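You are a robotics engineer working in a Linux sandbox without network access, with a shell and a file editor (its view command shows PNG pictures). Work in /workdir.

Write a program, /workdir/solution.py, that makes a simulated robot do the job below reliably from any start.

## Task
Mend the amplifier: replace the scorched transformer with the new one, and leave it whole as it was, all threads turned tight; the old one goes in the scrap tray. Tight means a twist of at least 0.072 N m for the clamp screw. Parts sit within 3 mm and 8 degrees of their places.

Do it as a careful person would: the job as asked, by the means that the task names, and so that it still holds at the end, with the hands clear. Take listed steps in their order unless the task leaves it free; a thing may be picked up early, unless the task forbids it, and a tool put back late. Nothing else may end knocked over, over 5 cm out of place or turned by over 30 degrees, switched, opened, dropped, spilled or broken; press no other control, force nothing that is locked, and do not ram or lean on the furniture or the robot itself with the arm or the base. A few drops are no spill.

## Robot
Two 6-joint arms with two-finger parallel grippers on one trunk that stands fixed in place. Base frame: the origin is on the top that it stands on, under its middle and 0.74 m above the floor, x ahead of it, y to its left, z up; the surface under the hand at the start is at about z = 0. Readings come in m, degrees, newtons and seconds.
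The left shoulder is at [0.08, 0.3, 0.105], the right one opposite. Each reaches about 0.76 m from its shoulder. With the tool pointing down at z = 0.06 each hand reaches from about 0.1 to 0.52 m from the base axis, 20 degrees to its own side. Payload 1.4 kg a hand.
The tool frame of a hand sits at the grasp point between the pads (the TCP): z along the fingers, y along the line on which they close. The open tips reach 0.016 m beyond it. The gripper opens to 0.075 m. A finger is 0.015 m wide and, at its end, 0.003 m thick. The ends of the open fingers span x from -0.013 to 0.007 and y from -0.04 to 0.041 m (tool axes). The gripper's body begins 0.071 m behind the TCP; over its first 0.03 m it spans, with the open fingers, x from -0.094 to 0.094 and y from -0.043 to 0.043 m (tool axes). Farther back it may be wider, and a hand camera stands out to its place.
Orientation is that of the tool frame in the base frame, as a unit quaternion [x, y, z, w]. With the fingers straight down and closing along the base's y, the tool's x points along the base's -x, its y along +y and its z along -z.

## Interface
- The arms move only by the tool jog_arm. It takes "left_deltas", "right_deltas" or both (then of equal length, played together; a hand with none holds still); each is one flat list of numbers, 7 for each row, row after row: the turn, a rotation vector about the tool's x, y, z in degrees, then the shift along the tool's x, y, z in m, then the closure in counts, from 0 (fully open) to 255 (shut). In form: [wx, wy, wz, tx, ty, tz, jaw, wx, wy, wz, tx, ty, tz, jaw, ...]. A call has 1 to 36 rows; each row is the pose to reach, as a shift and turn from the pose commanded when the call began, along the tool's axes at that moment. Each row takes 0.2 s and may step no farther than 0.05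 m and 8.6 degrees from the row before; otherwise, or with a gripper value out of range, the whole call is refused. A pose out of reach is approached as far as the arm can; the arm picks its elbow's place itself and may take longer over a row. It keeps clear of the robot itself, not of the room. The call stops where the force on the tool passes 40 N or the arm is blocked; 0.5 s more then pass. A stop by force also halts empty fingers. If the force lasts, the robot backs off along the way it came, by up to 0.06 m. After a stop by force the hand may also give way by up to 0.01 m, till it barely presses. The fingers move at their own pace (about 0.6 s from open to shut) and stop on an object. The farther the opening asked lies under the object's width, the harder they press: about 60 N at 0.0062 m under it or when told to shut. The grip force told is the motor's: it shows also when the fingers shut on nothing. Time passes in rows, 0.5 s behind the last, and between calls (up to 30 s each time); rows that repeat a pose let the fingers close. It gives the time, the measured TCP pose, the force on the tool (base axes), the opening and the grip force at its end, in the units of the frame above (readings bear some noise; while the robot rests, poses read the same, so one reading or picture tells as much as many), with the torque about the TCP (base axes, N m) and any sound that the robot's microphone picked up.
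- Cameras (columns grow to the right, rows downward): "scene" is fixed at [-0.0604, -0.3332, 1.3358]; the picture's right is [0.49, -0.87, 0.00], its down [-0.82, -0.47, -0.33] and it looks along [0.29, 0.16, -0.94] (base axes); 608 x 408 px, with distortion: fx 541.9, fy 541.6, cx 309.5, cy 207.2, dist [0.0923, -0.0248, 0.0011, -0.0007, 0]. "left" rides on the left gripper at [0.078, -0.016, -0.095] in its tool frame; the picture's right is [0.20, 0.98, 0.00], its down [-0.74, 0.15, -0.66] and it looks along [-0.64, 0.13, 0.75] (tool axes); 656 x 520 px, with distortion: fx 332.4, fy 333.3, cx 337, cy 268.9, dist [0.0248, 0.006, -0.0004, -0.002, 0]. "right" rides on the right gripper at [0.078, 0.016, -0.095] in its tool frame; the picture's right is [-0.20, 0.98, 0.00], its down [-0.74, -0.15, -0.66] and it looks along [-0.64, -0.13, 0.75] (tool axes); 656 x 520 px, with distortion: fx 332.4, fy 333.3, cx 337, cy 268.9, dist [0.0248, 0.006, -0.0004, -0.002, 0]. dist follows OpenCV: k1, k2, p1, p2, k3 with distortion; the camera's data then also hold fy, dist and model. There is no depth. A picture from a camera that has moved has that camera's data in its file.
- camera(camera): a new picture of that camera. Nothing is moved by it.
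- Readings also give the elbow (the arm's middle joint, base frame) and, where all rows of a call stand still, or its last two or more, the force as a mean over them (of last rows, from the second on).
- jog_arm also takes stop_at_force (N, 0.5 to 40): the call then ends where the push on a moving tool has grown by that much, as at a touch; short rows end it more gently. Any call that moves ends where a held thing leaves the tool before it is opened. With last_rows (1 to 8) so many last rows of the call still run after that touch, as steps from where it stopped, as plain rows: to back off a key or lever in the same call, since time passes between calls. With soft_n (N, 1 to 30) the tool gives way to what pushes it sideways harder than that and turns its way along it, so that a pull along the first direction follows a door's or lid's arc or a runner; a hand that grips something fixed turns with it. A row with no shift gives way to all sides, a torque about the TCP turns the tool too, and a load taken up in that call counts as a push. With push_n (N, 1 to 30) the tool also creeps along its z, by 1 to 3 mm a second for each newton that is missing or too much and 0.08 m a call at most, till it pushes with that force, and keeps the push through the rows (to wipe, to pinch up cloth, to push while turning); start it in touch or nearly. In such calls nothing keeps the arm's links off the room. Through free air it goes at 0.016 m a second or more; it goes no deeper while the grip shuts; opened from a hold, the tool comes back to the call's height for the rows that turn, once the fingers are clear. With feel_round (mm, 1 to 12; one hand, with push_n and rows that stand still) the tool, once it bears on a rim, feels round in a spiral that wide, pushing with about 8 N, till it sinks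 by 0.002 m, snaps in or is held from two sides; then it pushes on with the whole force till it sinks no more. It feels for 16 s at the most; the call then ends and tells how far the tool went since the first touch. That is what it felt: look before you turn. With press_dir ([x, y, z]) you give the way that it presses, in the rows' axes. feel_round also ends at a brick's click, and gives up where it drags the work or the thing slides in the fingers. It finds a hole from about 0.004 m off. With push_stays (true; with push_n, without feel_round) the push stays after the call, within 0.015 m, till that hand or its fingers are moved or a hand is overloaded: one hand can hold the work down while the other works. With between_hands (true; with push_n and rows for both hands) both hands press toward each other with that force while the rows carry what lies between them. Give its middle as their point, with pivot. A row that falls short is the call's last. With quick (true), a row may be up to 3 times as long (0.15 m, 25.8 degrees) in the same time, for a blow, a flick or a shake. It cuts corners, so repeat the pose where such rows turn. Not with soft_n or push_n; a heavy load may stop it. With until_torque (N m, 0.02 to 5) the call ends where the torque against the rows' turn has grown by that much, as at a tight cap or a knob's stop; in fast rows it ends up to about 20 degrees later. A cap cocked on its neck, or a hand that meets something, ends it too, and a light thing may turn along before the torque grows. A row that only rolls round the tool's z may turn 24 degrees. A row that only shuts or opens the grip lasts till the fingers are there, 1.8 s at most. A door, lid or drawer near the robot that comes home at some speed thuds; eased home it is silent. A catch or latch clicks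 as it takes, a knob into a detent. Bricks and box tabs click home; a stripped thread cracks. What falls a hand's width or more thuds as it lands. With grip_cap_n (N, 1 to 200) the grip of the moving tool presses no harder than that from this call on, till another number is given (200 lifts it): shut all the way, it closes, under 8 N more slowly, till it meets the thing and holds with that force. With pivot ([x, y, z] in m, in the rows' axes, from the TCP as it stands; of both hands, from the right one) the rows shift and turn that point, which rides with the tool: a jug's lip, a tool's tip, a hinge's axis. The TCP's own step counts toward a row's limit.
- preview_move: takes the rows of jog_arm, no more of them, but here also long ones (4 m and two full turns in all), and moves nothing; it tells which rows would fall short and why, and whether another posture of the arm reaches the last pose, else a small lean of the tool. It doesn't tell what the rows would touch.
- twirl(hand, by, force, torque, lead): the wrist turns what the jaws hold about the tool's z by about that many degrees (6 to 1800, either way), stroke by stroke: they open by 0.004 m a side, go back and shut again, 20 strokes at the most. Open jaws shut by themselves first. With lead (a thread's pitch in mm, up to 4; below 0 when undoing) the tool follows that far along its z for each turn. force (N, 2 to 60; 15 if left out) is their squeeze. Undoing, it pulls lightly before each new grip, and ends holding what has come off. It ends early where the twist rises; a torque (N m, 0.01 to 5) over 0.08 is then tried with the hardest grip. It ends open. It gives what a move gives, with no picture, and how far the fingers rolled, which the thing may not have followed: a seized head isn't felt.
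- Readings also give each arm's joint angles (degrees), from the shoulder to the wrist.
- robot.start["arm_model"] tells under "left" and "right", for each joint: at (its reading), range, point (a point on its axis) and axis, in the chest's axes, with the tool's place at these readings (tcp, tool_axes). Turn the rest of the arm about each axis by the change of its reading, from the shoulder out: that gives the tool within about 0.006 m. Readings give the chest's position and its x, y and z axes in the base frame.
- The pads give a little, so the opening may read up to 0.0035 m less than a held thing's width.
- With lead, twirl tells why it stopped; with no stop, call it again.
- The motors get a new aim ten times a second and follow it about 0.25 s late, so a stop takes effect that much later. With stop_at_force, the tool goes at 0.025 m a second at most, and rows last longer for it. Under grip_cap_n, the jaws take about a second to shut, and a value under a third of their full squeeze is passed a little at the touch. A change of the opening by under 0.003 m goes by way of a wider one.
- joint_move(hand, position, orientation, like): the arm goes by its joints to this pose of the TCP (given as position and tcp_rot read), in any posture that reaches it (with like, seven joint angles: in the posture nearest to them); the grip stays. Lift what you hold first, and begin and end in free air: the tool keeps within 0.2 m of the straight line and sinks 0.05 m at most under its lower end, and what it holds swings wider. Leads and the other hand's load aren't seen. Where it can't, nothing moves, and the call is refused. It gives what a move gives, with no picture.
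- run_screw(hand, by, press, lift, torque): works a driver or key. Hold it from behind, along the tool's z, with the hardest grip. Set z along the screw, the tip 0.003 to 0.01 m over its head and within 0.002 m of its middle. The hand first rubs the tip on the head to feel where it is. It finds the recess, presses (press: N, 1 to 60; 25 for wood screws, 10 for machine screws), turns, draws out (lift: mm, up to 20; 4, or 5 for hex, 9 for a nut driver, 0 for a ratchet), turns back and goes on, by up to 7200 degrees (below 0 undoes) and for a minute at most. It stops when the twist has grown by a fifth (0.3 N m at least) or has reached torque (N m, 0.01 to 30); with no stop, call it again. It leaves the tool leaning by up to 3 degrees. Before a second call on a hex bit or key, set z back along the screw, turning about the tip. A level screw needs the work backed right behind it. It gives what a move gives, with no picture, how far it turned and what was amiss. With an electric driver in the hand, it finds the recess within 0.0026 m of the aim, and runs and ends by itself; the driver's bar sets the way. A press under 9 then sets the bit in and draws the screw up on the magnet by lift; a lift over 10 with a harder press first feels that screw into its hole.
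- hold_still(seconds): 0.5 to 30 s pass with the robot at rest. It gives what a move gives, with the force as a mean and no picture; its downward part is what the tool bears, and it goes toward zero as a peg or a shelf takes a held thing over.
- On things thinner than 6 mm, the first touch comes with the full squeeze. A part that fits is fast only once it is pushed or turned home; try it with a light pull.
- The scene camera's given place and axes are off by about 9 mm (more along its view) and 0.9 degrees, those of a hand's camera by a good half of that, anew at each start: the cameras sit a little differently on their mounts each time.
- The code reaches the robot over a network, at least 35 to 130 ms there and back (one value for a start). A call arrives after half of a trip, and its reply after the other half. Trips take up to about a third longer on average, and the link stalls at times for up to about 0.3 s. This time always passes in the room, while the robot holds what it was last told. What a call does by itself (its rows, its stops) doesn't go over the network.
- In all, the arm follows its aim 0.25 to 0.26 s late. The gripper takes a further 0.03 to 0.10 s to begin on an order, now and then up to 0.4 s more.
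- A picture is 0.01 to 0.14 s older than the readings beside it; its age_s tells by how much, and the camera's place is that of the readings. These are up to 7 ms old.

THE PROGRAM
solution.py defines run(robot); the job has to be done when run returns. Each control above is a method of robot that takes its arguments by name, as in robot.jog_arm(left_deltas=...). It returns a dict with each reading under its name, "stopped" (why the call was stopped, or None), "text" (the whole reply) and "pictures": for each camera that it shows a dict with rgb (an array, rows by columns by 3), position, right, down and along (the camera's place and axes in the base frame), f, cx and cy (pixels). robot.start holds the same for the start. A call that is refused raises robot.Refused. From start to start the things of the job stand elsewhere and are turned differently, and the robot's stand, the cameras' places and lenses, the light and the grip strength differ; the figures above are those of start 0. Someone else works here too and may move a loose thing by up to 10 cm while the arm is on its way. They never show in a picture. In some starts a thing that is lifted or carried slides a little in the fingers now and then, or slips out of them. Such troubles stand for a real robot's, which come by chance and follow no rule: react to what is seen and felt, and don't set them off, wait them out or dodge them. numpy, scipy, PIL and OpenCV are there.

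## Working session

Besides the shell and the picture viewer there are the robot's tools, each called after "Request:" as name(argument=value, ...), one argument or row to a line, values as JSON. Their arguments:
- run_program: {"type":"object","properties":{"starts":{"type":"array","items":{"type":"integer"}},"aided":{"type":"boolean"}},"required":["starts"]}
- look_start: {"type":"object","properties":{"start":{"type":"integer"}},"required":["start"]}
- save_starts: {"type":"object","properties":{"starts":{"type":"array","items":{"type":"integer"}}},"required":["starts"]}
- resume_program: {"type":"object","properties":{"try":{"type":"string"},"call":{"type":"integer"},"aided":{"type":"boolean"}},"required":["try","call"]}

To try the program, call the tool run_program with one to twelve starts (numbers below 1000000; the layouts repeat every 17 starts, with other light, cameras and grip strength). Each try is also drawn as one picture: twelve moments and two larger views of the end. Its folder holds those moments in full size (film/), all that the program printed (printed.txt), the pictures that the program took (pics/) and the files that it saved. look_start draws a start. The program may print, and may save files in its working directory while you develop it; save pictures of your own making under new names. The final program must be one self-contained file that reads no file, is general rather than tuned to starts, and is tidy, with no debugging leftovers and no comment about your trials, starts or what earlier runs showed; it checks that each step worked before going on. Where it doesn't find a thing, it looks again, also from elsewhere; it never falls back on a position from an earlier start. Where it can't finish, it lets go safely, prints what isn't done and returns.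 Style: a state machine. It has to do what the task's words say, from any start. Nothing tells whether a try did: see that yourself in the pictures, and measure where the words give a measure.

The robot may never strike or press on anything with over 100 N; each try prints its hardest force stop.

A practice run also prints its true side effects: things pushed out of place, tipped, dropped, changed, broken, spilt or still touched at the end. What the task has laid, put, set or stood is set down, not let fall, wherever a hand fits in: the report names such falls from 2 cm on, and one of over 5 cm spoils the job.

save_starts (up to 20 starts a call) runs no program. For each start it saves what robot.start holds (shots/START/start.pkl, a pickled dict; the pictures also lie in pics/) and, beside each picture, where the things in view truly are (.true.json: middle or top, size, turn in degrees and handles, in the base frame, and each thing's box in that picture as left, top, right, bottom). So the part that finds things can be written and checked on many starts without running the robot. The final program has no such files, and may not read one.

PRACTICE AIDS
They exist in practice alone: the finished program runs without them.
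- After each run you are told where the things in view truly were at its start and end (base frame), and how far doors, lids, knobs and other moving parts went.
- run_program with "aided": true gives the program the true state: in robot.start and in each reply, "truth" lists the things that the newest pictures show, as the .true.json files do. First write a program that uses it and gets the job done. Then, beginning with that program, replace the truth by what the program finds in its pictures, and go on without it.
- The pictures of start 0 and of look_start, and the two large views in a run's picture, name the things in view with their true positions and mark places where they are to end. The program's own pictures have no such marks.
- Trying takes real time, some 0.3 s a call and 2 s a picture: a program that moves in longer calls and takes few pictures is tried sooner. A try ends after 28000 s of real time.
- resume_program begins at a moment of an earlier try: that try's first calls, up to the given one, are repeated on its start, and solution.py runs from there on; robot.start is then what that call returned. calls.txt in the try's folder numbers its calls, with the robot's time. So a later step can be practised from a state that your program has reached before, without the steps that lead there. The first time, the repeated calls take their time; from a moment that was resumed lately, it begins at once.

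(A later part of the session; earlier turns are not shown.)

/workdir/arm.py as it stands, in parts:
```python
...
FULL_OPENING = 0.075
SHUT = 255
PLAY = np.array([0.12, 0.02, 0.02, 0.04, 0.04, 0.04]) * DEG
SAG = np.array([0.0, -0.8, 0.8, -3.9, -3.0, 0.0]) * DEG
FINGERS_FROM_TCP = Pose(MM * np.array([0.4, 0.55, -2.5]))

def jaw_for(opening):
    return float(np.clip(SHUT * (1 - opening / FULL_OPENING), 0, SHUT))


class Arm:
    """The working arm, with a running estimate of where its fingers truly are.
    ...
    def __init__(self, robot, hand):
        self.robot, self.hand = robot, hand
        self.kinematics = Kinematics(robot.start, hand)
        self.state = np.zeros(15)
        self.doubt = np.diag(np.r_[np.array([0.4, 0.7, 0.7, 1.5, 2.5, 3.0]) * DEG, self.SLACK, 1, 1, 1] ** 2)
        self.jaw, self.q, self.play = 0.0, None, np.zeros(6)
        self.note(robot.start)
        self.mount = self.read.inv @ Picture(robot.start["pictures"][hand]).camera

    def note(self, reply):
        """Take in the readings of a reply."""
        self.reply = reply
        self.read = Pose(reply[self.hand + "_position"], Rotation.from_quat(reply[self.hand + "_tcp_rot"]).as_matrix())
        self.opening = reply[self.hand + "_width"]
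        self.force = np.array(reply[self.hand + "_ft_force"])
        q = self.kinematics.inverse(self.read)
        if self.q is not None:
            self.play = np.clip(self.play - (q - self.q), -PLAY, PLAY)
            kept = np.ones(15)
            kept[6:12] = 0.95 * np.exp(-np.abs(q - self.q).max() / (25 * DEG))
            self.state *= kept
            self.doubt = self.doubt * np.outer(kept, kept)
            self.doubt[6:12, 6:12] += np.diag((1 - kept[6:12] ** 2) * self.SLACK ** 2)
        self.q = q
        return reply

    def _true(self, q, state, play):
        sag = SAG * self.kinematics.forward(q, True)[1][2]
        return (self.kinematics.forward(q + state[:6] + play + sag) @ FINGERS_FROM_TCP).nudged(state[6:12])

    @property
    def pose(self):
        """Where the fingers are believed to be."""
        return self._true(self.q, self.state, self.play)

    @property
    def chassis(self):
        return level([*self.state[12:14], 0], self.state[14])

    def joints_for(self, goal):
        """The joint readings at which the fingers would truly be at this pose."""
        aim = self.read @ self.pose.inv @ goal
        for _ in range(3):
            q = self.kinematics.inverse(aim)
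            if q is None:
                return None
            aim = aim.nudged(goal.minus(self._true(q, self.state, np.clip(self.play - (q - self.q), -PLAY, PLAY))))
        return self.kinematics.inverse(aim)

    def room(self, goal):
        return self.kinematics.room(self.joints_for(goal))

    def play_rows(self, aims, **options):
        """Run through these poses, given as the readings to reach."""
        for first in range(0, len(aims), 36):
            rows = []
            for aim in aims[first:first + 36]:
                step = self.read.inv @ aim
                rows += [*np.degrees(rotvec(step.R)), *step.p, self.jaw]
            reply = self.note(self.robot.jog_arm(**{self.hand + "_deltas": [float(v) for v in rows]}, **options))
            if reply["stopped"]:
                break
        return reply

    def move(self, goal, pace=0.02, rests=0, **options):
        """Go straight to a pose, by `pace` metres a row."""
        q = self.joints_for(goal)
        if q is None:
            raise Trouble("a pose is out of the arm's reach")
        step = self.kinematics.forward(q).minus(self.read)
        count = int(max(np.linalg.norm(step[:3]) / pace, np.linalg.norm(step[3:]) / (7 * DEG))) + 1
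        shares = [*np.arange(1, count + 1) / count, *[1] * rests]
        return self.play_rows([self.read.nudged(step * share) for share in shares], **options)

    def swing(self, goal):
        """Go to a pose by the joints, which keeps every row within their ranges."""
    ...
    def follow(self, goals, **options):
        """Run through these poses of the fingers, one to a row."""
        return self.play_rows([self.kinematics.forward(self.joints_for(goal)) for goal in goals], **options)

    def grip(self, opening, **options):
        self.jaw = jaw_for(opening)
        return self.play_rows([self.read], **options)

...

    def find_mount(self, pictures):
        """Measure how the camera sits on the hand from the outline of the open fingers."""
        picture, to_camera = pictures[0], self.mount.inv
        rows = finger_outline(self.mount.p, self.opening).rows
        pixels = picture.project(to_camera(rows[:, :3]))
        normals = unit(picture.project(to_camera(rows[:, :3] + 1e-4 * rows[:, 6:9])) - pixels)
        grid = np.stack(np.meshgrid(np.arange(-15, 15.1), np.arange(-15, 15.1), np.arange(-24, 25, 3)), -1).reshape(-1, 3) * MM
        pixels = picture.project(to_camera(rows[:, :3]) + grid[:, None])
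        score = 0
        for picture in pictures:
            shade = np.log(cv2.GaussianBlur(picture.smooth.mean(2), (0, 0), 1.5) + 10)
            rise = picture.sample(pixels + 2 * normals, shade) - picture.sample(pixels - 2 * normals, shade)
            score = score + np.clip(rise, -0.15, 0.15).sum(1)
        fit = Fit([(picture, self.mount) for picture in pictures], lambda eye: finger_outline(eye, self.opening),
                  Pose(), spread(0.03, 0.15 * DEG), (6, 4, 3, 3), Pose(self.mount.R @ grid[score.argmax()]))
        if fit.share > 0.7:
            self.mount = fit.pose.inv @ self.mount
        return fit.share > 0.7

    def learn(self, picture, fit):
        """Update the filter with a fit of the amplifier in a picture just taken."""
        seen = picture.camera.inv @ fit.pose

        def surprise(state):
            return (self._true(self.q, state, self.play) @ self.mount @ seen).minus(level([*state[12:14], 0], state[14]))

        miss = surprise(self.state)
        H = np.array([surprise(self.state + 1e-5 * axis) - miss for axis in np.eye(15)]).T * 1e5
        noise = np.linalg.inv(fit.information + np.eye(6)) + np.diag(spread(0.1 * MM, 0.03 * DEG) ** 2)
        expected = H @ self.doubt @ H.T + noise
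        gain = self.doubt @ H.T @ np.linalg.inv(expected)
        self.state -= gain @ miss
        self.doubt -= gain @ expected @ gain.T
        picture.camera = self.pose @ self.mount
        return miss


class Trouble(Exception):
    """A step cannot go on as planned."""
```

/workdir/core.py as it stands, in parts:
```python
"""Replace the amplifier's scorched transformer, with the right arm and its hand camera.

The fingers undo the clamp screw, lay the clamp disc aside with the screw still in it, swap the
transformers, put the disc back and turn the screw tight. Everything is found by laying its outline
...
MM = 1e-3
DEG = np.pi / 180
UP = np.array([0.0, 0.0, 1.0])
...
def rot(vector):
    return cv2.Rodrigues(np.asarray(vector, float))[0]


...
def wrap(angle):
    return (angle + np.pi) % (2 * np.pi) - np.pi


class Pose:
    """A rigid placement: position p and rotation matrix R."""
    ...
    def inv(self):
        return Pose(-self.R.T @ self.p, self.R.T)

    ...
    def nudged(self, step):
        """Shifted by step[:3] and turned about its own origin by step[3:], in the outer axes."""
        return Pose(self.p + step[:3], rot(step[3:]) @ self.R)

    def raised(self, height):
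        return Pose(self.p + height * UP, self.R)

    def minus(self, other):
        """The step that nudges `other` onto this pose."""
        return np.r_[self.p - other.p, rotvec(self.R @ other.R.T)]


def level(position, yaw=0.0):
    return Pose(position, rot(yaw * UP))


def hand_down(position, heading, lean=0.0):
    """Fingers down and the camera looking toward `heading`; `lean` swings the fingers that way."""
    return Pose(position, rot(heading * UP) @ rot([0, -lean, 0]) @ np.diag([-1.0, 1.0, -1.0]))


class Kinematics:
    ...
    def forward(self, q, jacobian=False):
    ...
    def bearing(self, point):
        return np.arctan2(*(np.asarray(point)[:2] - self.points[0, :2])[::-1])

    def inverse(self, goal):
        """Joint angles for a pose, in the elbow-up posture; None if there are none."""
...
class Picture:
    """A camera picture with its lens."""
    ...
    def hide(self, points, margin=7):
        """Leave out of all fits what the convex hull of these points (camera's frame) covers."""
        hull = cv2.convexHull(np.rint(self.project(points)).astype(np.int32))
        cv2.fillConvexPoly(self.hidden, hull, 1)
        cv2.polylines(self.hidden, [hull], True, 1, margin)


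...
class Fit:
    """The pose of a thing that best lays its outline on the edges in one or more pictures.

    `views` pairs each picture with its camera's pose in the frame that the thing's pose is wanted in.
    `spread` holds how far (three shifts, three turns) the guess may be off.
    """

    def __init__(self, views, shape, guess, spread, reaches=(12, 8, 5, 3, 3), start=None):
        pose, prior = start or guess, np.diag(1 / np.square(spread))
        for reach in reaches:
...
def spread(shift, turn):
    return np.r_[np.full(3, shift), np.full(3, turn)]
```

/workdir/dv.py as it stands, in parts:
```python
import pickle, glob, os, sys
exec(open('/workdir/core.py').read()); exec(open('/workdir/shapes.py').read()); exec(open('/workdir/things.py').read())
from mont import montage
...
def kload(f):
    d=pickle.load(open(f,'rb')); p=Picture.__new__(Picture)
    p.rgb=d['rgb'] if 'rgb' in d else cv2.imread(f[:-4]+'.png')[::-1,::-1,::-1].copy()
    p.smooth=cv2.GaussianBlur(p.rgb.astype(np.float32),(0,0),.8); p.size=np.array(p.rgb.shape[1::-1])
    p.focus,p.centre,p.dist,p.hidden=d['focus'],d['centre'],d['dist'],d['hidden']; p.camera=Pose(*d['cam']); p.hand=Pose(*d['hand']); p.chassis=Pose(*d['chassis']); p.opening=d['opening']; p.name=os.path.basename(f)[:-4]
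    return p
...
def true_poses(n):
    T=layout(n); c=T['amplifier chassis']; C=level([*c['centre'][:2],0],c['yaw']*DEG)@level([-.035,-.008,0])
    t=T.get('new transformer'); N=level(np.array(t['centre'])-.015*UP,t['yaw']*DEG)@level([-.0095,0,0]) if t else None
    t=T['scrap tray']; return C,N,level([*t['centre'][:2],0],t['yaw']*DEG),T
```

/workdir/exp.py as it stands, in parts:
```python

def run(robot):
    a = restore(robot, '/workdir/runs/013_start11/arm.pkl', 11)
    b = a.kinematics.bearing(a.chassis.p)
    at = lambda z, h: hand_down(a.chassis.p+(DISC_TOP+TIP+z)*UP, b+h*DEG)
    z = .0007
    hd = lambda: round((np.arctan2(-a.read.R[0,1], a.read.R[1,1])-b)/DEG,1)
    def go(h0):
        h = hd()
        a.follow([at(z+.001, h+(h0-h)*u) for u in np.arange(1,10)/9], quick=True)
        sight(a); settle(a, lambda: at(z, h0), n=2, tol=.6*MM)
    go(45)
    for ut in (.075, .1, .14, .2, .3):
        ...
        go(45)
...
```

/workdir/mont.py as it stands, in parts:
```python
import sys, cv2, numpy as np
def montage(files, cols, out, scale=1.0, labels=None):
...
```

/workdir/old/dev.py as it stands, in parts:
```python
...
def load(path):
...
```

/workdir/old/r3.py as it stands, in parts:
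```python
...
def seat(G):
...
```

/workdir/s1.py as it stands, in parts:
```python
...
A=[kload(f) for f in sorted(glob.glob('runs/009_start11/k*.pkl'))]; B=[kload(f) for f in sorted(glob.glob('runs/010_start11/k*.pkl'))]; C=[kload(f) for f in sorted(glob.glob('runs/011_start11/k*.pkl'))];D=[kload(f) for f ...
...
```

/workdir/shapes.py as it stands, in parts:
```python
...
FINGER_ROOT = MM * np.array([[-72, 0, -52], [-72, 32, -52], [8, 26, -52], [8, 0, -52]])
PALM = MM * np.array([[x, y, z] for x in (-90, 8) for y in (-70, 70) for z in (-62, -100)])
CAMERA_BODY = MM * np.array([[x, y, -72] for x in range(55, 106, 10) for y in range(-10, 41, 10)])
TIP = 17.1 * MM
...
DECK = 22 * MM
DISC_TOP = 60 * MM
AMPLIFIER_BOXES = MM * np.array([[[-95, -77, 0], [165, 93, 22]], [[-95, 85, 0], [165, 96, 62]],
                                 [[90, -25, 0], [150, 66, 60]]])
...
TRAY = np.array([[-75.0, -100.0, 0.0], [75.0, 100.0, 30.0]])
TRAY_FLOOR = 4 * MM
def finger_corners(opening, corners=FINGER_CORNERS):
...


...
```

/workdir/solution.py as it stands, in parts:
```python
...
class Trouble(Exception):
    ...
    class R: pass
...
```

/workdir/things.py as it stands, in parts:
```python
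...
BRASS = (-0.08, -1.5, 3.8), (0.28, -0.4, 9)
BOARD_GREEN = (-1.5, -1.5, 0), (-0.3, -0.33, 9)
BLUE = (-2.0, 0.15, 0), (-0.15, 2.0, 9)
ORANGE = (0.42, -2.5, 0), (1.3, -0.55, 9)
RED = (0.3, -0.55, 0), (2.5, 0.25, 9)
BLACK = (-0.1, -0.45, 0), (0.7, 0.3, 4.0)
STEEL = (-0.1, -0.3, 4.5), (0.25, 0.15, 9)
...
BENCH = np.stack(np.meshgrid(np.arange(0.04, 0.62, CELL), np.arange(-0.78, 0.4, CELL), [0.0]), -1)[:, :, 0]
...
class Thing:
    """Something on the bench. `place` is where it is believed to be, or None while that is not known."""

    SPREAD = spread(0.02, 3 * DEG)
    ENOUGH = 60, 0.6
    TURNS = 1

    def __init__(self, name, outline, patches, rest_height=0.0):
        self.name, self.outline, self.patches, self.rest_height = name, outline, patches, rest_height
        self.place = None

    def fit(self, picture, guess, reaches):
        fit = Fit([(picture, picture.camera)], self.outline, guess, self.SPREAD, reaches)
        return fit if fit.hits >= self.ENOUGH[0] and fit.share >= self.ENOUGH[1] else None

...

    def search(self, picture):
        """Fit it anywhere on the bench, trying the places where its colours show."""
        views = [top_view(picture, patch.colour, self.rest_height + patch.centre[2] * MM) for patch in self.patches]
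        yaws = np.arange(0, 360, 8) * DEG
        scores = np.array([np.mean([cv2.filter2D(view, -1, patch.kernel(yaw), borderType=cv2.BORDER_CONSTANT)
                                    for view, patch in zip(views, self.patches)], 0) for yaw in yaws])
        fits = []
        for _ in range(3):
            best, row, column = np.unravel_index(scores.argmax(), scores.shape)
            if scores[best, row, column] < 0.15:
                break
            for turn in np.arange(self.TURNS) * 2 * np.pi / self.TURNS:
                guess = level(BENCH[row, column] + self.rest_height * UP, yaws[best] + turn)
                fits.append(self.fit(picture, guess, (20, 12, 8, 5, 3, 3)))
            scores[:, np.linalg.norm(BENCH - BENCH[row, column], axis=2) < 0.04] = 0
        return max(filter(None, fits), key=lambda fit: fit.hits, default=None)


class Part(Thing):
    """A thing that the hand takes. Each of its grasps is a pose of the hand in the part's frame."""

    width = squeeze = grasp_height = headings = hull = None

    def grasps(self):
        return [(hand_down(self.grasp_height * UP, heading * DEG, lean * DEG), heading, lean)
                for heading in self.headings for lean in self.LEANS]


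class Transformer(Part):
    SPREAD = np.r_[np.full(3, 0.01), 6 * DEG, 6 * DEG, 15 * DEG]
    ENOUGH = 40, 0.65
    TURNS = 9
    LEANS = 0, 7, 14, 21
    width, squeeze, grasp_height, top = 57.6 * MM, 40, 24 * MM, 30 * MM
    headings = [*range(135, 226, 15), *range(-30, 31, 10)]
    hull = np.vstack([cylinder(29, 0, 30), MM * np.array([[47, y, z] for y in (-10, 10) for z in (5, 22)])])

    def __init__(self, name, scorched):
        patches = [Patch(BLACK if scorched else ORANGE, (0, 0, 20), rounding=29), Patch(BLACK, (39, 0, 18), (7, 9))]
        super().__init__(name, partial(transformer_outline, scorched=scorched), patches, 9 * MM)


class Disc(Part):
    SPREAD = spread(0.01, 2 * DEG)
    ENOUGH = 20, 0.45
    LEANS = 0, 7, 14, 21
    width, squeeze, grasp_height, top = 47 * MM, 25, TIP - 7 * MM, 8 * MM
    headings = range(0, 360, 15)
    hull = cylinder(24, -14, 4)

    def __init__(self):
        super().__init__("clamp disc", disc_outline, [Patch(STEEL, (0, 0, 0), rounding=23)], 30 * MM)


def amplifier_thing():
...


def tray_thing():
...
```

```bash
cd /workdir && python3 - <<'EOF'
s=open('arm.py').read()
s=s.replace('''def jaw_for(opening):''','''class Trouble(Exception):
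    """A step cannot go on as planned."""


def jaw_for(opening):''')
s=s[:s.rindex('\n\nclass Trouble')].rstrip()+'\n'
s=s.replace('''        self.jaw, self.q, self.play = 0.0, None, np.zeros(6)
''','''        self.jaw, self.held_width, self.q, self.play = 0.0, 0.0, None, np.zeros(6)
''')
s=s.replace('''        self.reply = reply
''','')
s=s.replace('''        self.force = np.array(reply[self.hand + "_ft_force"])
''','''        self.twist = reply[self.hand + "_torque"][2]
''')
s=s.replace('''    def chassis(self):''','''    def gauge(self):
        """Where the amplifier is believed to be."""''')
a=s.index('    def joints_for'); b=s.index('    def play_rows')
s=s[:a]+'''    def joints_for(self, goal):
        """The joint readings at which the fingers would truly be at this pose; None if there are none."""
        q = self.kinematics.inverse(goal @ FINGERS_FROM_TCP.inv)
        if q is None:
            return None
        q = self.kinematics.inverse(goal.nudged(-self.state[6:12]) @ FINGERS_FROM_TCP.inv)
        q -= self.state[:6] + self._sag(q)
        return q - np.clip(self.play - (q - self.q), -PLAY, PLAY)

    def room(self, goal):
        return self.kinematics.room(self.joints_for(goal))

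    def within_reach(self, goal):
        """This pose, with the fingers swung outward as far as the arm needs to reach it."""
        outward = rot(self.kinematics.bearing(goal.p) * UP) @ [0, -1, 0]
        for tilt in np.arange(0, 37, 3) * DEG:
            tilted = Pose(goal.p, rot(outward * tilt) @ goal.R)
            if self.room(tilted) > 2 * DEG:
                return tilted
        raise Trouble("a pose is out of the arm's reach")

'''+s[b:]
s=s.replace('''        q = self.kinematics.inverse(goal @ FINGERS_FROM_TCP.inv)
        if q is None:
            return None
        q = self.kinematics.inverse(goal.nudged(-self.state[6:12]) @ FINGERS_FROM_TCP.inv)
''','''        q = self.kinematics.inverse(goal.nudged(-self.state[6:12]) @ FINGERS_FROM_TCP.inv)
        if q is None:
            return None
''')
s=s.replace('''    def _true(self, q, state, play):
        sag = SAG * self.kinematics.forward(q, True)[1][2]
        return (self.kinematics.forward(q + state[:6] + play + sag) @ FINGERS_FROM_TCP).nudged(state[6:12])
''','''    def _sag(self, q):
        return SAG * self.kinematics.forward(q, True)[1][2]

    def _true(self, state):
        q = self.q + state[:6] + self.play
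        return (self.kinematics.forward(q + self._sag(q)) @ FINGERS_FROM_TCP).nudged(state[6:12])
''').replace('self._true(self.q, self.state, self.play)','self._true(self.state)').replace('self._true(self.q, state, self.play)','self._true(state)')
s=s.replace('''            if reply["stopped"]:
                break
        return reply
''','''            if self.opening < self.held_width - 8 * MM:
                self.held_width = 0.0
                raise Trouble("the load has slipped out of the fingers")
            if reply["stopped"]:
                break
''')
s=s.replace('''        q = self.joints_for(goal)
        if q is None:
            raise Trouble("a pose is out of the arm's reach")
        step = self.kinematics.forward(q).minus(self.read)
''','''        step = self.reading_for(goal).minus(self.read)
''')
s=s.replace('''    def room(self, goal):''','''    def reading_for(self, goal):
        q = self.joints_for(goal)
        if q is None:
            raise Trouble("a pose is out of the arm's reach")
        return self.kinematics.forward(q)

    def room(self, goal):''')
s=s.replace('''        q = self.joints_for(goal)
        if self.kinematics.room(q) < 0:
            raise Trouble("a pose is out of the arm's reach")
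''','''        q = self.joints_for(self.within_reach(goal))
''')
s=s.replace("[self.kinematics.forward(self.joints_for(goal)) for goal in goals]","[self.reading_for(goal) for goal in goals]")
s=s.replace('return self.play_rows','self.play_rows')
a=s.index('    def grip'); b=s.index('    def find_mount')
s=s[:a]+'''    def open(self, opening):
        self.jaw, self.held_width = jaw_for(opening), 0.0
        self.play_rows([self.read])

    def shut(self, force, width):
        """Shut the fingers, and tell whether they then hold something of this width."""
        self.jaw = SHUT
        self.play_rows([self.read], grip_cap_n=force)
        self.held_width = width if abs(self.opening - width) < 3.5 * MM else 0.0
        return self.held_width > 0

    def feel_round(self, radius, push):
        """Press the load down and move it in a spiral until it sinks."""
        self.play_rows([self.read] * 2, feel_round=radius / MM, push_n=push, press_dir=(-self.pose.R[2]).tolist())

    def take_picture(self):
        """A picture from the hand's camera, with the camera's believed pose."""
        picture = Picture(self.robot.camera(camera=self.hand)["pictures"][self.hand])
        picture.camera = self.pose @ self.mount
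        return picture

    def hide_fingers(self, picture):
        to_camera = self.mount.inv
        for corners, root in zip(finger_corners(self.opening), finger_corners(self.opening, [FINGER_ROOT] * 2)):
            picture.hide(to_camera(corners[:5]))
            picture.hide(to_camera(np.vstack([corners[[0, 4, 5]], root])))
        picture.hide(to_camera(PALM))

'''+s[b:]
s=s.replace('''        grid = np.stack(np.meshgrid(np.arange(-15, 15.1), np.arange(-15, 15.1), np.arange(-24, 25, 3)), -1).reshape(-1, 3) * MM
''','''        grid = MM * np.mgrid[-15:16, -15:16, -24:25:3].reshape(3, -1).T
''')
a=s.index('    def learn')
s=s[:a]+'''    def learn(self, picture, fit):
        """Update the filter with a fit of the amplifier in a picture just taken."""
        seen = picture.camera.inv @ fit.pose
        noise = np.linalg.inv(fit.information + np.eye(6)) + np.diag(spread(0.1 * MM, 0.03 * DEG) ** 2)

        def surprise(state):
            return (self._true(state) @ self.mount @ seen).minus(level([*state[12:14], 0], state[14]))

        if np.linalg.norm(surprise(self.state)[:2]) > 0.04 or abs(surprise(self.state)[5]) > 12 * DEG:
            self.state[12:] = *fit.pose.p[:2], fit.pose.yaw
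            self.doubt[12:, 12:] += np.eye(3)
        miss = surprise(self.state)
        H = np.array([surprise(self.state + 1e-5 * axis) - miss for axis in np.eye(15)]).T * 1e5
        if miss @ np.linalg.solve(H @ self.doubt @ H.T + noise, miss) > 60:
            self.doubt[6:, 6:] += np.diag(np.r_[4 * self.SLACK, 0.01, 0.01, 3 * DEG] ** 2)
        expected = H @ self.doubt @ H.T + noise
        gain = self.doubt @ H.T @ np.linalg.inv(expected)
        self.state -= gain @ miss
        self.doubt -= gain @ expected @ gain.T
        picture.camera = self.pose @ self.mount
'''
open('arm.py','w').write(s)

s=open('things.py').read()
a=s.index('        fits = []\n'); b=s.index('class Part')
s=s[:a]+'''        fits = []
        for _ in range(3):
            best, row, column = np.unravel_index(scores.argmax(), scores.shape)
            if scores[best, row, column] < 0.1:
                break
            fits += self.fits_near(picture, level(BENCH[row, column] + self.rest_height * UP, yaws[best]))
            scores[:, np.linalg.norm(BENCH - BENCH[row, column], axis=2) < 0.04] = 0
        return max(filter(self.is_good, fits), key=lambda fit: fit.hits, default=None)


'''+s[b:]
a=s.index('    def fit(self'); b=s.index('    def search')
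s=s[:a]+'''    def fit(self, picture, guess, reaches=(8, 5, 3, 3), start=None):
        return Fit([(picture, picture.camera)], self.outline, guess, self.SPREAD, reaches, start)

    def is_good(self, fit):
        return fit.hits >= self.ENOUGH[0] and fit.share >= self.ENOUGH[1]

    def fits_near(self, picture, guess):
        return [self.fit(picture, guess, (24, 16, 12, 8, 5, 3, 3))]

    def track(self, picture):
        """Fit it near its believed place."""
        if self.place is None:
            return None
        fit = self.fit(picture, self.place)
        fits = [fit] if fit.share > 0.85 else [fit, *self.fits_near(picture, self.place)]
        return max(filter(self.is_good, fits), key=lambda fit: fit.hits, default=None)

'''+s[b:]
s=s.replace("    TURNS = 1\n","").replace("    TURNS = 9\n","")
s=s.replace('''scorched=scorched), patches, 9 * MM)
''','''scorched=scorched), patches, 9 * MM)

    def fits_near(self, picture, guess):
        """The ring is fitted first; then the plug is tried all round it."""
        ring = self.fit(picture, guess, (20, 12, 8, 5)).pose
        turns = [level((0, 0, 0), turn * DEG) for turn in range(0, 360, 15)]
        best = max((self.fit(picture, ring @ turn, (5, 3)) for turn in turns), key=lambda fit: fit.hits)
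        return [self.fit(picture, best.pose, (4, 3, 3))]
''')
open('things.py','w').write(s)
EOF
cat > job.py <<'EOF'


# --------------------------------------------------------------------------- the job

CRUISE = 0.102
GENTLE = 15
PARKED_DISC = level(MM * np.array([-62, -42, 36]))
HEAD_WIDTH = 7.6 * MM
HEAD_OPENING = 18 * MM
LEAD = 0.8 * MM
HALF_STROKE = 90 * DEG
STROKES_TO_UNDO = 11
TIGHT = 0.072
TRIES_PER_STEP = 4

# Where to look from: the hand's distance and bearing from the shoulder, and how far it is turned aside.
LOOKOUTS = [(distance, bearing * DEG, turn * DEG)
            for distance, turn in ((0.21, 0), (0.33, 0), (0.33, 70), (0.33, -70)) for bearing in (15, 55, -25)]


class State(Enum):
    SURVEY = "find the parts"
    LOOSEN = "undo the clamp screw"
    LIFT_DISC = "lift the clamp disc off"
    PARK_DISC = "lay the clamp disc aside"
    LIFT_OLD = "lift the scorched transformer out"
    SCRAP_OLD = "lay the scorched transformer in the scrap tray"
    LIFT_NEW = "pick up the new transformer"
    SEAT_NEW = "plug the new transformer in"
    RETAKE_DISC = "pick the clamp disc up again"
    SEAT_DISC = "put the clamp disc back"
    TIGHTEN = "turn the clamp screw tight"
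    DONE = "done"


class Job:
    """The state machine. Each state is a method that checks its own result and names the next state."""

    def __init__(self, robot):
        self.robot, self.arm = robot, Arm(robot, "right")
        self.amplifier, self.tray, self.disc = amplifier_thing(), tray_thing(), Disc()
        self.old, self.new = Transformer("scorched transformer", True), Transformer("new transformer", False)
        self.part, self.in_hand, self.taken_from = None, None, None
        self.tip = TIP
        self.strokes_to_go = STROKES_TO_UNDO
        self.setbacks = dict.fromkeys(State, 0)

    def run(self, state=State.SURVEY):
        while state is not State.DONE:
            try:
                state = getattr(self, state.name.lower())()
            except (Trouble, self.robot.Refused) as trouble:
                print(f"While trying to {state.value}: {trouble}.")
                self.setbacks[state] += 1
                if self.setbacks[state] >= TRIES_PER_STEP:
                    break
        self.withdraw()
        left = list(State)[list(State).index(state):-1]
        print("Not done: " + "; ".join(step.value for step in left) + "." if left else "The amplifier is mended.")

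    # ---- states

    def survey(self):
        self.clear_left_hand()
        if not self.arm.find_mount([Picture(self.robot.start["pictures"]["right"])]):
            self.arm.swing(self.lookout(*LOOKOUTS[0]))
            if not self.arm.find_mount([self.arm.take_picture()]):
                raise Trouble("the fingers don't show in the hand's camera")
        self.find(self.amplifier, self.tray, self.new)
        for height, turn in ((0.13, -30), (0.12, 35), (0.10, 0)):
            self.arm.swing(self.over_post(height, turn * DEG))
            self.see(self.amplifier)
        self.disc.place, self.old.place = self.disc_seat(), self.ring_seat()
        self.see(self.disc)
        self.touch_disc()
        return State.LOOSEN

    def loosen(self):
        self.come_over_screw()
        while self.strokes_to_go > 0:
            self.stroke(1)
            self.strokes_to_go -= 1
        self.arm.move(self.arm.pose.raised(0.02))
        return State.LIFT_DISC

    def lift_disc(self):
        if self.held is not self.disc:
            self.take(self.disc, self.amplifier.place @ PARKED_DISC)
            self.arm.move(self.arm.pose.raised(14 * MM), pace=3 * MM, stop_at_force=GENTLE)
            self.see(self.amplifier)
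            if self.taken_from.p[2] > DISC_TOP - 5 * MM and self.disc.place.p[2] < DISC_TOP + 8 * MM:
                self.arm.move(self.hand_for(self.disc_seat()))
                self.let_go()
                self.setbacks[State.LOOSEN] += 1
                if self.setbacks[State.LOOSEN] >= TRIES_PER_STEP:
                    raise Trouble("the screw still holds the disc")
                self.strokes_to_go = 3
                return State.LOOSEN
        return State.PARK_DISC

    def park_disc(self):
        if self.held is not self.disc:
            return State.LIFT_DISC
        self.set_down(lambda: self.amplifier.place @ PARKED_DISC)
        return State.LIFT_OLD

    def lift_old(self):
        if self.held is not self.old:
            self.find(self.old)
            if self.in_tray(self.old.place):
                return State.LIFT_NEW
            self.take(self.old, lean=21)
        self.arm.move(self.arm.pose.raised(0.035), pace=5 * MM)
        return State.SCRAP_OLD

    def scrap_old(self):
        if self.held is not self.old:
            return State.LIFT_OLD
        self.find(self.tray)
        spot = self.choose_tray_spot()
        self.set_down(lambda: self.tray.place @ spot, self.tray)
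        return State.LIFT_NEW if self.in_tray(self.old.place) else State.LIFT_OLD

    def lift_new(self):
        if self.held is not self.new:
            self.find(self.new)
            if self.is_seated(self.new.place, self.ring_seat()):
                return State.RETAKE_DISC
            if self.choose_grasp(self.new, self.ring_seat()) is None:
                self.turn_round(self.new)
            self.take(self.new, self.ring_seat())
        self.arm.move(self.arm.pose.raised(0.035), pace=5 * MM)
        return State.SEAT_NEW

    def seat_new(self):
        if self.held is not self.new:
            return State.LIFT_NEW
        self.insert(self.ring_seat, (32 * MM, 12 * MM))
        if not self.is_seated(self.new.place, self.ring_seat()):
            raise Trouble("the transformer doesn't sit right")
        return State.RETAKE_DISC

    def retake_disc(self):
        if self.held is not self.disc:
            self.take(self.disc, self.disc_seat())
        self.arm.move(self.arm.pose.raised(0.02), pace=5 * MM)
        return State.SEAT_DISC

    def seat_disc(self):
        if self.held is not self.disc:
            return State.RETAKE_DISC
        self.insert(self.disc_seat, (17 * MM, 9 * MM))
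        if not self.is_seated(self.disc.place, self.disc_seat()):
            raise Trouble("the disc doesn't sit right")
        return State.TIGHTEN

    def tighten(self):
        self.come_over_screw()
        twists = []
        while len(twists) < 2 * STROKES_TO_UNDO:
            twists.append(self.stroke(-1))
            if len(twists) > 6 and min(twists[-2:]) > np.median(twists[:5]) + TIGHT:
                self.arm.move(self.arm.pose.raised(0.02))
                self.see(self.amplifier, self.disc)
                if not self.is_seated(self.disc.place, self.disc_seat()):
                    raise Trouble("the disc doesn't sit right")
                return State.DONE
        raise Trouble("the screw doesn't come tight")

    # ---- places

    def ring_seat(self):
        return self.amplifier.place.raised(DECK)

    def disc_seat(self):
        return self.amplifier.place.raised(DISC_TOP)

    def over_post(self, height, turn=0.0):
        post = self.amplifier.place.p
        return hand_down(post + height * UP, self.arm.kinematics.bearing(post) + turn)

    def lookout(self, distance, bearing, turn=0.0):
        shoulder = self.arm.kinematics.points[0] * [1, 1, 0]
        return hand_down(shoulder + rot(bearing * UP) @ [distance, 0, 0.15], bearing + turn)

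    def is_seated(self, place, seat):
        miss = place.minus(seat)
        return np.linalg.norm(miss[:3]) < 3 * MM and np.linalg.norm(miss[3:]) < 8 * DEG

    def in_tray(self, place):
        points = (self.tray.place.inv @ place)(self.old.hull)
        return (np.abs(points[:, :2]) < TRAY[1, :2] * MM).all() and points[:, 2].min() < TRAY_FLOOR + 8 * MM

    # ---- looking

    @property
    def held(self):
        return self.part if self.arm.held_width else None

    def look(self, *wanted):
        """Take a picture and bring the beliefs up to date. Gives those wanted things that it doesn't show."""
        picture = self.arm.take_picture()
        if self.held:
            fit = self.held.fit(picture, self.arm.pose @ self.in_hand)
            if fit.share < 0.7:
                fit = max(fit, *self.held.fits_near(picture, fit.pose), key=lambda fit: fit.hits)
            if self.held.is_good(fit):
                self.in_hand = self.arm.pose.inv @ fit.pose
            picture.hide((self.arm.mount.inv @ self.in_hand)(self.held.hull))
        self.arm.hide_fingers(picture)
        missing = []
        for thing in dict.fromkeys([self.amplifier, *wanted]):
            fit = thing.track(picture) or (thing.search(picture) if thing in wanted else None)
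            if fit and thing is self.amplifier:
                self.arm.learn(picture, fit)
                thing.place = self.arm.gauge
            elif fit:
                thing.place = fit.pose
            elif thing in wanted:
                missing.append(thing)
        if self.held:
            self.held.place = self.arm.pose @ self.in_hand
        return missing

    def see(self, *things):
        """Look at things that should be in view and should not have moved."""
        before = [thing.place for thing in things]
        for thing in self.look(*things):
            raise Trouble(f"the {thing.name} is not to be seen")
        for thing, place in zip(things, before):
            if np.linalg.norm(thing.place.p - place.p) > 0.025:
                raise Trouble(f"the {thing.name} has moved")

    def find(self, *things):
        """Look for things from over their believed places, and then from all over the bench."""
        lookouts = []
        for place in [thing.place for thing in things if thing.place is not None]:
            distance = np.linalg.norm((place.p - self.arm.kinematics.points[0])[:2])
            lookouts.append((np.clip(distance - 0.05, 0.18, 0.4), self.arm.kinematics.bearing(place.p)))
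        for lookout in lookouts + LOOKOUTS:
            self.travel(self.lookout(*lookout) if not self.held else self.carried(self.lookout(*lookout)))
            things = self.look(*things)
            if not things:
                return
        raise Trouble(f"the {things[0].name} is nowhere to be seen")

    # ---- planning

    def comfort(self, hand):
        """1 where the hand has ample room at this pose, within its joints' ranges and from the amplifier."""
        fingers = np.array(finger_corners(FULL_OPENING))
        edges = np.linspace(fingers[:, 1:], fingers[:, :-1], 6).reshape(-1, 3)
        points = (self.amplifier.place.inv @ hand)(np.vstack([edges, CAMERA_BODY]))
        gap = min(np.maximum(low - points, points - high).max(1).min() for low, high in AMPLIFIER_BOXES)
        return min(1, gap / (5 * MM), self.arm.room(hand) / (10 * DEG), self.arm.room(hand.raised(0.035)) / (5 * DEG))

    def choose_grasp(self, part, goal=None, lean=0):
        """The grasp that best suits both the part's place and its goal; None if none will do."""
        choices = []
        for grasp, awkwardness in part.grasps(lean):
            comfort = min(self.comfort(place @ grasp) for place in (part.place, goal or part.place))
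            if comfort > 0.2:
                choices.append((comfort - awkwardness, grasp))
        return max(choices, key=lambda choice: choice[0])[1] if choices else None

    def choose_tray_spot(self):
        """Where in the tray the held transformer is to lie, in the tray's frame."""
        choices = []
        for x, y, yaw in np.mgrid[-30:31:15, -56:57:14, 0:360:20].reshape(3, -1).T:
            spot = level([x * MM, y * MM, TRAY_FLOOR], yaw * DEG)
            tips = (spot @ self.in_hand.inv)(np.vstack([finger[1:5] for finger in finger_corners(FULL_OPENING)]))
            margin = (TRAY[1, :2] * MM - np.abs(np.vstack([spot(self.old.hull), tips])[:, :2])).min()
            if margin > 10 * MM:
                choices.append((self.comfort(self.hand_for(self.tray.place @ spot)) + 10 * min(margin, 0.025), spot))
        worth, spot = max(choices, key=lambda choice: choice[0])
        if worth < 0.2:
            raise Trouble("the tray is out of reach")
        return spot

    # ---- moving

    def hand_for(self, place):
        """The hand's pose that has the held part at this place."""
        return place @ self.in_hand.inv

    def carried(self, hand):
        """This pose of the hand, leant so that the held part is level."""
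        return Pose(hand.p, self.hand_for(level(hand.p, (hand @ self.in_hand).yaw)).R)

    def travel(self, goal):
        """Go, high enough to clear everything, to over this pose."""
        here = self.arm.pose
        if here.p[2] < CRUISE - 8 * MM:
            self.arm.move(self.arm.within_reach(here.raised(CRUISE - here.p[2])))
        self.arm.swing(goal.raised(max(0, CRUISE - goal.p[2])))

    def settle(self, goal, tolerance, *watched, tries=4):
        """Bring the hand to a pose that is worked out anew from each picture."""
        for _ in range(tries):
            self.arm.move(goal(), pace=8 * MM, rests=1, stop_at_force=GENTLE)
            self.see(*watched)
            miss = goal().minus(self.arm.pose)
            if (np.abs(miss[:3]) < tolerance).all() and np.linalg.norm(miss[3:]) < 2.5 * DEG:
                return
        if (np.abs(miss[:3]) > 2.5 * np.array(tolerance)).any():
            raise Trouble("the hand doesn't get where it should")

    def take(self, part, goal=None, lean=0):
        grasp = self.choose_grasp(part, goal, lean)
        if grasp is None:
            self.find(part)
            raise Trouble(f"there is no way to take the {part.name}")
        hover = part.top - part.grasp_height + TIP + 10 * MM
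        self.travel(part.place @ grasp)
        self.arm.open(min(FULL_OPENING, part.width + 16 * MM))
        if self.look(part):
            self.find(part)
            raise Trouble(f"the {part.name} was not where it had been")
        if self.comfort(part.place @ grasp) <= 0 or np.linalg.norm((part.place @ grasp).minus(self.arm.pose)[:2]) > 0.025:
            raise Trouble(f"the {part.name} has moved")
        self.settle(lambda: part.place.raised(hover) @ grasp, 3 * MM, part)
        self.settle(lambda: part.place @ grasp, 2 * MM, part)
        self.part, self.in_hand, self.taken_from = part, self.arm.pose.inv @ part.place, part.place
        if not self.arm.shut(part.squeeze, part.width):
            self.let_go()
            raise Trouble(f"the fingers missed the {part.name}")
        self.look()

    def let_go(self):
        self.arm.open(min(FULL_OPENING, self.part.width + 12 * MM))
        self.arm.move(self.arm.pose.raised(self.part.top - self.part.grasp_height + TIP + 15 * MM), pace=0.01)

    def set_down(self, place, *watched):
        part = self.held
        self.travel(self.hand_for(place()))
        self.see(*watched)
        self.settle(lambda: self.hand_for(place().raised(0.033 if watched else 0.02)), 4 * MM, *watched)
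        self.settle(lambda: self.hand_for(place().raised(-1.5 * MM)), 3 * MM, tries=2)
        self.let_go()
        self.see(part)

    def turn_round(self, part):
        """Set a transformer down again, turned so that one grasp suits both it and its seat."""
        for turn in (60, -60, 100, -100):
            turned = level(part.place.p, part.place.yaw + turn * DEG)
            if self.choose_grasp(part, turned):
                self.take(part, turned)
                self.set_down(lambda: turned)
                return

    def insert(self, seat, heights):
        """Lower the held part onto the post, lined up anew at each of these heights, and press it home."""
        part = self.held
        self.travel(self.hand_for(seat()))
        self.see(self.amplifier)
        for height in heights:
            self.settle(lambda: self.hand_for(seat().raised(height)), (0.7 * MM, 0.7 * MM, 2 * MM), self.amplifier)
        self.arm.move(self.hand_for(seat().raised(-2 * MM)), pace=2 * MM, rests=2, stop_at_force=GENTLE)
        self.see(self.amplifier)
        if part.place.p[2] > seat().p[2] + 2 * MM:
            self.arm.feel_round(4 * MM, 12)
            self.see(self.amplifier)
        if part.place.p[2] > seat().p[2] + 2.5 * MM:
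            self.arm.move(self.hand_for(seat().raised(heights[0])), pace=5 * MM)
            raise Trouble(f"the {part.name} doesn't go in")
        self.let_go()
        self.see(self.amplifier, part)

    def clear_left_hand(self):
        """Draw the idle hand back and aside, away from the tray."""
        turn = Rotation.from_quat(self.robot.start["left_tcp_rot"]).as_matrix()
        shift = turn.T @ [-0.06, 0.12, 0.02]
        self.robot.jog_arm(left_deltas=[float(v) for k in range(1, 7) for v in (0, 0, 0, *shift * k / 6, 0)])

    def withdraw(self):
        """Put back whatever is still held, and take the hand away."""
        try:
            if self.held:
                self.set_down(lambda: self.taken_from)
        except (Trouble, self.robot.Refused):
            self.let_go()
        self.arm.open(FULL_OPENING if self.arm.pose.p[2] > CRUISE else self.arm.opening + 10 * MM)
        self.travel(self.lookout(0.25, 0))

    # ---- the screw

    def at_screw(self, gap, turn=0.0):
        """The hand's pose with its tips this far over the disc."""
        return self.over_post(DISC_TOP + self.tip + gap, turn)

    def touch_disc(self):
        """Rest the tips on the disc, to learn how far they reach."""
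        self.arm.open(0.03)
        self.settle(lambda: self.at_screw(8 * MM), 1 * MM, self.amplifier)
        self.arm.move(self.at_screw(-4 * MM), pace=2 * MM, rests=2, stop_at_force=GENTLE)
        self.see(self.amplifier)
        reach = self.arm.pose.p[2] - DISC_TOP
        self.arm.move(self.at_screw(10 * MM))
        if abs(reach - TIP) > 3 * MM:
            raise Trouble("the disc is not at the height at which it was seen")
        self.tip = reach

    def come_over_screw(self):
        if np.linalg.norm(self.at_screw(0).minus(self.arm.pose)[:2]) > 0.01:
            self.travel(self.at_screw(0))
            if self.look(self.amplifier):
                self.find(self.amplifier)
                self.travel(self.at_screw(0))
        self.arm.open(HEAD_OPENING)
        self.settle(lambda: self.at_screw(12 * MM), 2 * MM, self.amplifier)

    def stroke(self, way):
        """Give the screw half a turn: way 1 undoes it, -1 does it up. Gives the twist felt at the end."""
        gap, start = 0.8 * MM, -way * HALF_STROKE
        turned = wrap(np.arctan2(-self.arm.pose.R[0, 1], self.arm.pose.R[1, 1])
                      - self.arm.kinematics.bearing(self.amplifier.place.p))
        height = max(gap + 1 * MM, self.arm.pose.p[2] - self.at_screw(0).p[2])
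        self.arm.follow([self.at_screw(height, turn) for turn in np.linspace(turned, start, 10)[1:]], quick=True)
        self.see(self.amplifier)
        self.settle(lambda: self.at_screw(gap, start), (1.5 * MM, 1.5 * MM, 0.6 * MM), self.amplifier)
        if not self.arm.shut(20 if way > 0 and self.strokes_to_go < STROKES_TO_UNDO - 1 else 52, HEAD_WIDTH):
            self.arm.open(HEAD_OPENING)
            raise Trouble("the fingers missed the screw's head")
        self.arm.follow([self.at_screw(gap + way * LEAD / 2 * share, start * (1 - 2 * share))
                         for share in np.arange(1, 25) / 24])
        twist = -way * self.arm.twist
        self.arm.open(HEAD_OPENING)
        return twist


def run(robot):
    Job(robot).run()
EOF
python3 - <<'EOF'
s=open('/workdir/things.py').read()
a=s.index('class Part'); b=s.index('class Transformer')
s=s[:a]+'''class Part(Thing):
    """A thing that the hand takes."""

    width = squeeze = grasp_height = top = headings = best_heading = hull = None

    def grasps(self, best_lean):
        """Poses of the hand in the part's frame, each with how awkward it is."""
        return [(hand_down(self.grasp_height * UP, heading * DEG, lean * DEG),
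                 0.1 * abs(wrap((heading - self.best_heading) * DEG)) + 0.01 * abs(lean - best_lean))
                for heading in self.headings for lean in (0, 7, 14, 21)]


'''+s[b:]
s=s.replace("    LEANS = 0, 7, 14, 21\n","")
s=s.replace("    headings = [*range(135, 226, 15), *range(-30, 31, 10)]","    headings, best_heading = [*range(135, 226, 15), *range(-30, 31, 10)], 165")
s=s.replace("    headings = range(0, 360, 15)","    headings, best_heading = range(0, 360, 15), 135")
open('/workdir/things.py','w').write(s)
EOF
cat > devlib.py <<'EOF'


import pickle, os, json, time, sys, traceback
np.set_printoptions(precision=1, suppress=True, linewidth=220)
LOGF = open('log.txt', 'w')
def log(*a): print(*a, file=LOGF, flush=True)
SC = np.array([1e3]*3+[57.296]*3)
def P6(p): return None if p is None else np.r_[p.p*1e3, p.tilt/DEG, p.yaw/DEG]
class Spy:
    def __init__(self, robot, calls=0):
        self.r, self.calls, self.start, self.Refused, self.truth = robot, calls, robot.start, robot.Refused, None
    def __getattr__(self, name):
        def f(**kw):
            self.calls += 1
            try: r = getattr(self.r, name)(**kw)
            except self.Refused as e:
                log(self.calls, 'REFUSED', e); raise
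            self.truth = r.get('truth', self.truth); self.last = r
            if name != 'camera':
                d = kw.get('right_deltas', [0]*7); o = {k: v for k, v in kw.items() if 'deltas' not in k and k != 'press_dir'}
                log(f"  {self.calls} t{r['time_s']:.0f} rows {len(d)//7} {o or ''} F", np.array(r.get('right_mean force', r['right_ft_force'])), 'Tz', r['right_torque'][2], 'w', round(r['right_width']*1e3,1), r['right_gripper_force'], r['stopped'] or '')
            return r
        return f
def pack(v):
    if isinstance(v, Pose): return ('P', v.p, v.R)
    if isinstance(v, Thing): return ('T', v.name)
    return ('V', v)
NAMES = ('amplifier', 'tray', 'disc', 'old', 'new')
def dump(job, name):
    d = dict(calls=job.robot.calls, arm={k: pack(getattr(job.arm, k)) for k in ('state','doubt','jaw','held_width','q','play','mount')},
             job={k: pack(v) for k, v in job.__dict__.items() if k not in NAMES + ('robot', 'arm', 'setbacks')}, places={k: pack(getattr(job, k).place) for k in NAMES},
             start={k: v for k, v in job.robot.start.items()})
    pickle.dump(d, open(name, 'wb'))
def undump(robot, path):
    d = pickle.load(open(path, 'rb')); spy = Spy(robot, d['calls']); spy.start = d['start']; job = Job(spy)
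    un = lambda v: Pose(v[1], v[2]) if v[0] == 'P' else [getattr(job, k) for k in NAMES if getattr(job, k).name == v[1]][0] if v[0] == 'T' else v[1]
    for k, v in d['arm'].items(): setattr(job.arm, k, un(v))
    for k, v in d['job'].items(): setattr(job, k, un(v))
    for k, v in d['places'].items(): getattr(job, k).place = un(v)
    job.arm.note(spy.hold_still(seconds=.5)); return job
def wrapm(cls, name, after):
    inner = getattr(cls, name)
    def f(self, *a, **k):
        r = inner(self, *a, **k); after(self, r, *a); return r
    setattr(cls, name, f)
def wrap_state(st):
    inner = getattr(Job, st.name.lower())
    def f(self):
        log('==', st.name, 'call', self.robot.calls, time.strftime('%H:%M:%S')); dump(self, f'job_{self.robot.calls}.pkl')
        if STOP_AT == st.name: return State.DONE
        try: return inner(self)
        except Trouble as e:
            log('!! TROUBLE', e, [f'{x.name}:{x.lineno}' for x in traceback.extract_tb(e.__traceback__)][1:]); raise
    setattr(Job, st.name.lower(), f)
STOP_AT = None
for st in list(State)[:-1]: wrap_state(st)
NOTES, PICS = [], []
wrapm(Arm, 'take_picture', lambda s, r: PICS.append(r))
wrapm(Thing, 'track', lambda s, r, p: s.place is not None and NOTES.append(f"{s.name[:3]} {r.hits}/{r.shown} {r.pose.minus(s.place)*SC}" if r else s.name[:3]+' -'))
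wrapm(Thing, 'search', lambda s, r, p: NOTES.append(f"SEARCH {s.name[:3]} " + (f"{r.hits}/{r.shown} {P6(r.pose)}" if r else '-')))
wrapm(Arm, 'find_mount', lambda s, r, p: log('mount', r, s.mount.p*1e3))
wrapm(Job, 'choose_grasp', lambda s, r, *a: log('grasp', r and (round(np.degrees(np.arctan2(-r.R[0,1], r.R[1,1]))), round(180-r.tilt/DEG))))
wrapm(Job, 'choose_tray_spot', lambda s, r: log('spot', P6(r), round(s.comfort(s.hand_for(s.tray.place@r)),2)))
wrapm(Job, 'touch_disc', lambda s, r: log('TIP', round(s.tip*1e3,2), 'offsets', s.arm.state[:6]/DEG))
wrapm(Job, 'stroke', lambda s, r, w: log('STROKE', w, r, [(t['centre'][2], t['yaw']) for t in (s.robot.truth or []) if 'screw' in t['name'] and 'clamp' in t['name']]))
def after_look(s, r, *wanted):
    p = PICS.pop(); A = s.amplifier.place or Pose()
    text = f" L{s.robot.calls} tip {(A.inv@s.arm.pose)([0,0,s.tip])*1e3} " + ' | '.join(NOTES); NOTES.clear()
    if s.held:
        f = s.held.fit(Picture(s.robot.last['pictures']['right']).with_camera(p.camera), s.held.place, (3,))
        text += f" HELD {f.hits}/{f.shown} in {s.in_hand.p*1e3} at {P6(A.inv@s.held.place)}"
    for th in ([s.held] if s.held else []) + [w for w in wanted if isinstance(w, Part)]:
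        for t in s.robot.truth or []:
            if t['name'] == th.name: text += f" TRUE {np.array(t['centre'])*1e3} {t['tilt']} {t['yaw']}"
    log(text)
    pickle.dump(dict(focus=p.focus, centre=p.centre, dist=p.dist, hidden=cv2.imencode('.png', p.hidden)[1], cam=(p.camera.p,p.camera.R), hand=(s.arm.pose.p,s.arm.pose.R), chassis=(A.p,A.R), opening=s.arm.opening,
        places={k: pack(getattr(s, k).place) for k in NAMES}, held=s.held and s.held.name, truth=s.robot.truth, call=s.robot.calls), open(f'k{s.robot.calls:03d}.pkl','wb'))
def with_camera(self, c): self.camera = c; return self
Picture.with_camera = with_camera
wrapm(Job, 'look', after_look)
def run(robot):
    Job(Spy(robot)).run()
EOF
echo "STOP_AT='LOOSEN'" > exp.py
echo 'cat core.py shapes.py things.py arm.py job.py devlib.py exp.py > solution.py' > mk; sh mk; python3 -c "
import os; os.chdir('/tmp'); exec(open('/workdir/solution.py').read())" && python3 s1.py
```

```text
amplifier    k00_above    167/179 [-0.02 -0.    0.02 -0.01 -0.05 -0.01] 0.59
amplifier    k11_parked   None 0.65
amplifier    k00_above    None 0.63
amplifier    k13_seat     None 0.64
amplifier    k16_seat     None 0.58
amplifier    k19_seat     174/231 [-0.02  0.05 -0.01 -0.05  0.02 -0.03] 0.59
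amplifier    k20_new      None 0.5
scrap tray   k07_lift100  69/99 [ 30.51  80.94 -17.74  -3.87  -0.87  -4.47] 0.2
scrap tray   k08_tray     76/120 [-27.38  36.64 -26.18  -5.2   -4.43 -90.46] 0.19
scrap tray   k09_tray     83/123 [ 84.49  29.34 -21.14   0.39  -0.37  89.67] 0.2
scrap tray   k10_trayd    83/123 [ 84.25  30.24 -21.41   0.55  -0.3   89.82] 0.2
scrap tray   k11_rel      82/121 [ 85.88  30.01 -22.24   0.36   0.75 -89.93] 0.19
scrap tray   k12_up       100/116 [-8.78  7.65  1.21 -1.11  0.23 -0.2 ] 0.18
scrap tray   k13_seat     None 0.19
new          k19_seat     None 0.86
new          k20_new      112/132 [ 0.95 -0.56 -1.77 -1.61 -0.7  -5.7 ] 0.9
new          k21_new      133/133 [ 0.72 -0.17 -1.49 -1.78 -0.68  0.26] 0.88
new          k22_new      120/120 [-0.67 -1.16 -1.99 -2.37  0.69 -0.49] 0.92
new          k23_new      96/132 [  -1.17   -0.15   -1.86   -3.34   -1.64 -141.71] 0.89
new          k24_new      131/132 [ 1.28  0.29 -1.15 -0.84 -1.09  0.27] 0.91
new          k25_new      130/132 [ 0.41  0.9  -0.46 -0.48 -0.56  0.11] 0.88
new          k26_new      None 0.88
new          k00_h45      116/129 [-1.38 -0.69 -2.42 -2.33  2.    0.56] 0.86
new          k01_h35      101/132 [ -1.38  -1.15  -2.11   2.56   3.44 169.83] 0.9
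new          k02_h0       122/128 [-1.07 -0.35 -1.92 -1.93  1.71  0.21] 0.86
old          k11_parked   None 0.83
old          k12_bare     None 0.81
old          k13_bare2    99/107 [ 0.38 -0.67  1.22 -0.92  0.36 -0.77] 0.82
old          k14_lean     89/107 [ 0.93 -0.9   1.19 -0.11 -0.43 -0.63] 0.87
old          k00_above    96/106 [ 0.44 -0.87  1.15 -0.24 -0.28 -0.25] 0.79
old          k11_rel      None 0.66
old          k12_up       None 0.64
clamp disc   k00_above    57/64 [ 46.65 -58.02  22.92   0.43   0.61  85.99] 0.13
clamp disc   k11_parked   63/64 [ 1.99  0.77 -2.19 -0.08  0.27 85.97] 0.13
clamp disc   k12_bare     None 0.13
clamp disc   k13_seat     None 0.13
clamp disc   k00_h40      64/64 [ 2.66  1.18 -1.47 -0.49 -0.1  85.87] 0.13
clamp disc   k01_h18      58/64 [ 2.08  1.7  -0.37  0.19  0.14 85.87] 0.13
clamp disc   k20_new      None 0.13
```

```bash
cd /workdir && cat > s2.py <<'EOF'
from dv import *
def lk(p,colour):
    red, green, blue = np.moveaxis(np.log(p.smooth + 5), -1, 0)
    values = np.dstack([red - green, blue - green, green])
    return np.clip(0.5 + np.minimum(values - colour[0], colour[1] - values).min(2) / 0.15, 0, 1)
def cmap(p):
    out=np.zeros(p.rgb.shape)+90
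    for c,bgr in ((BRASS,(0,220,220)),(BOARD_GREEN,(0,255,0)),(BLUE,(255,0,0)),(ORANGE,(0,128,255)),(RED,(0,0,255)),(BLACK,(0,0,0)),(STEEL,(255,255,255))):
        a=lk(p,c)[...,None]; out=out*(1-a)+a*np.array(bgr)
    return out.astype(np.uint8)[::-1,::-1]
if __name__=='__main__':
    ps=[kload(f) for f in ('runs/009_start11/k11_parked.pkl','runs/010_start11/k13_seat.pkl','runs/010_start11/k26_new.pkl','runs/010_start11/k12_up.pkl')]
    montage([p.rgb[::-1,::-1,::-1] for p in ps]+[cmap(p) for p in ps],4,'view/a.png',.55)
EOF
python3 s2.py
```

```text
(no output)
```

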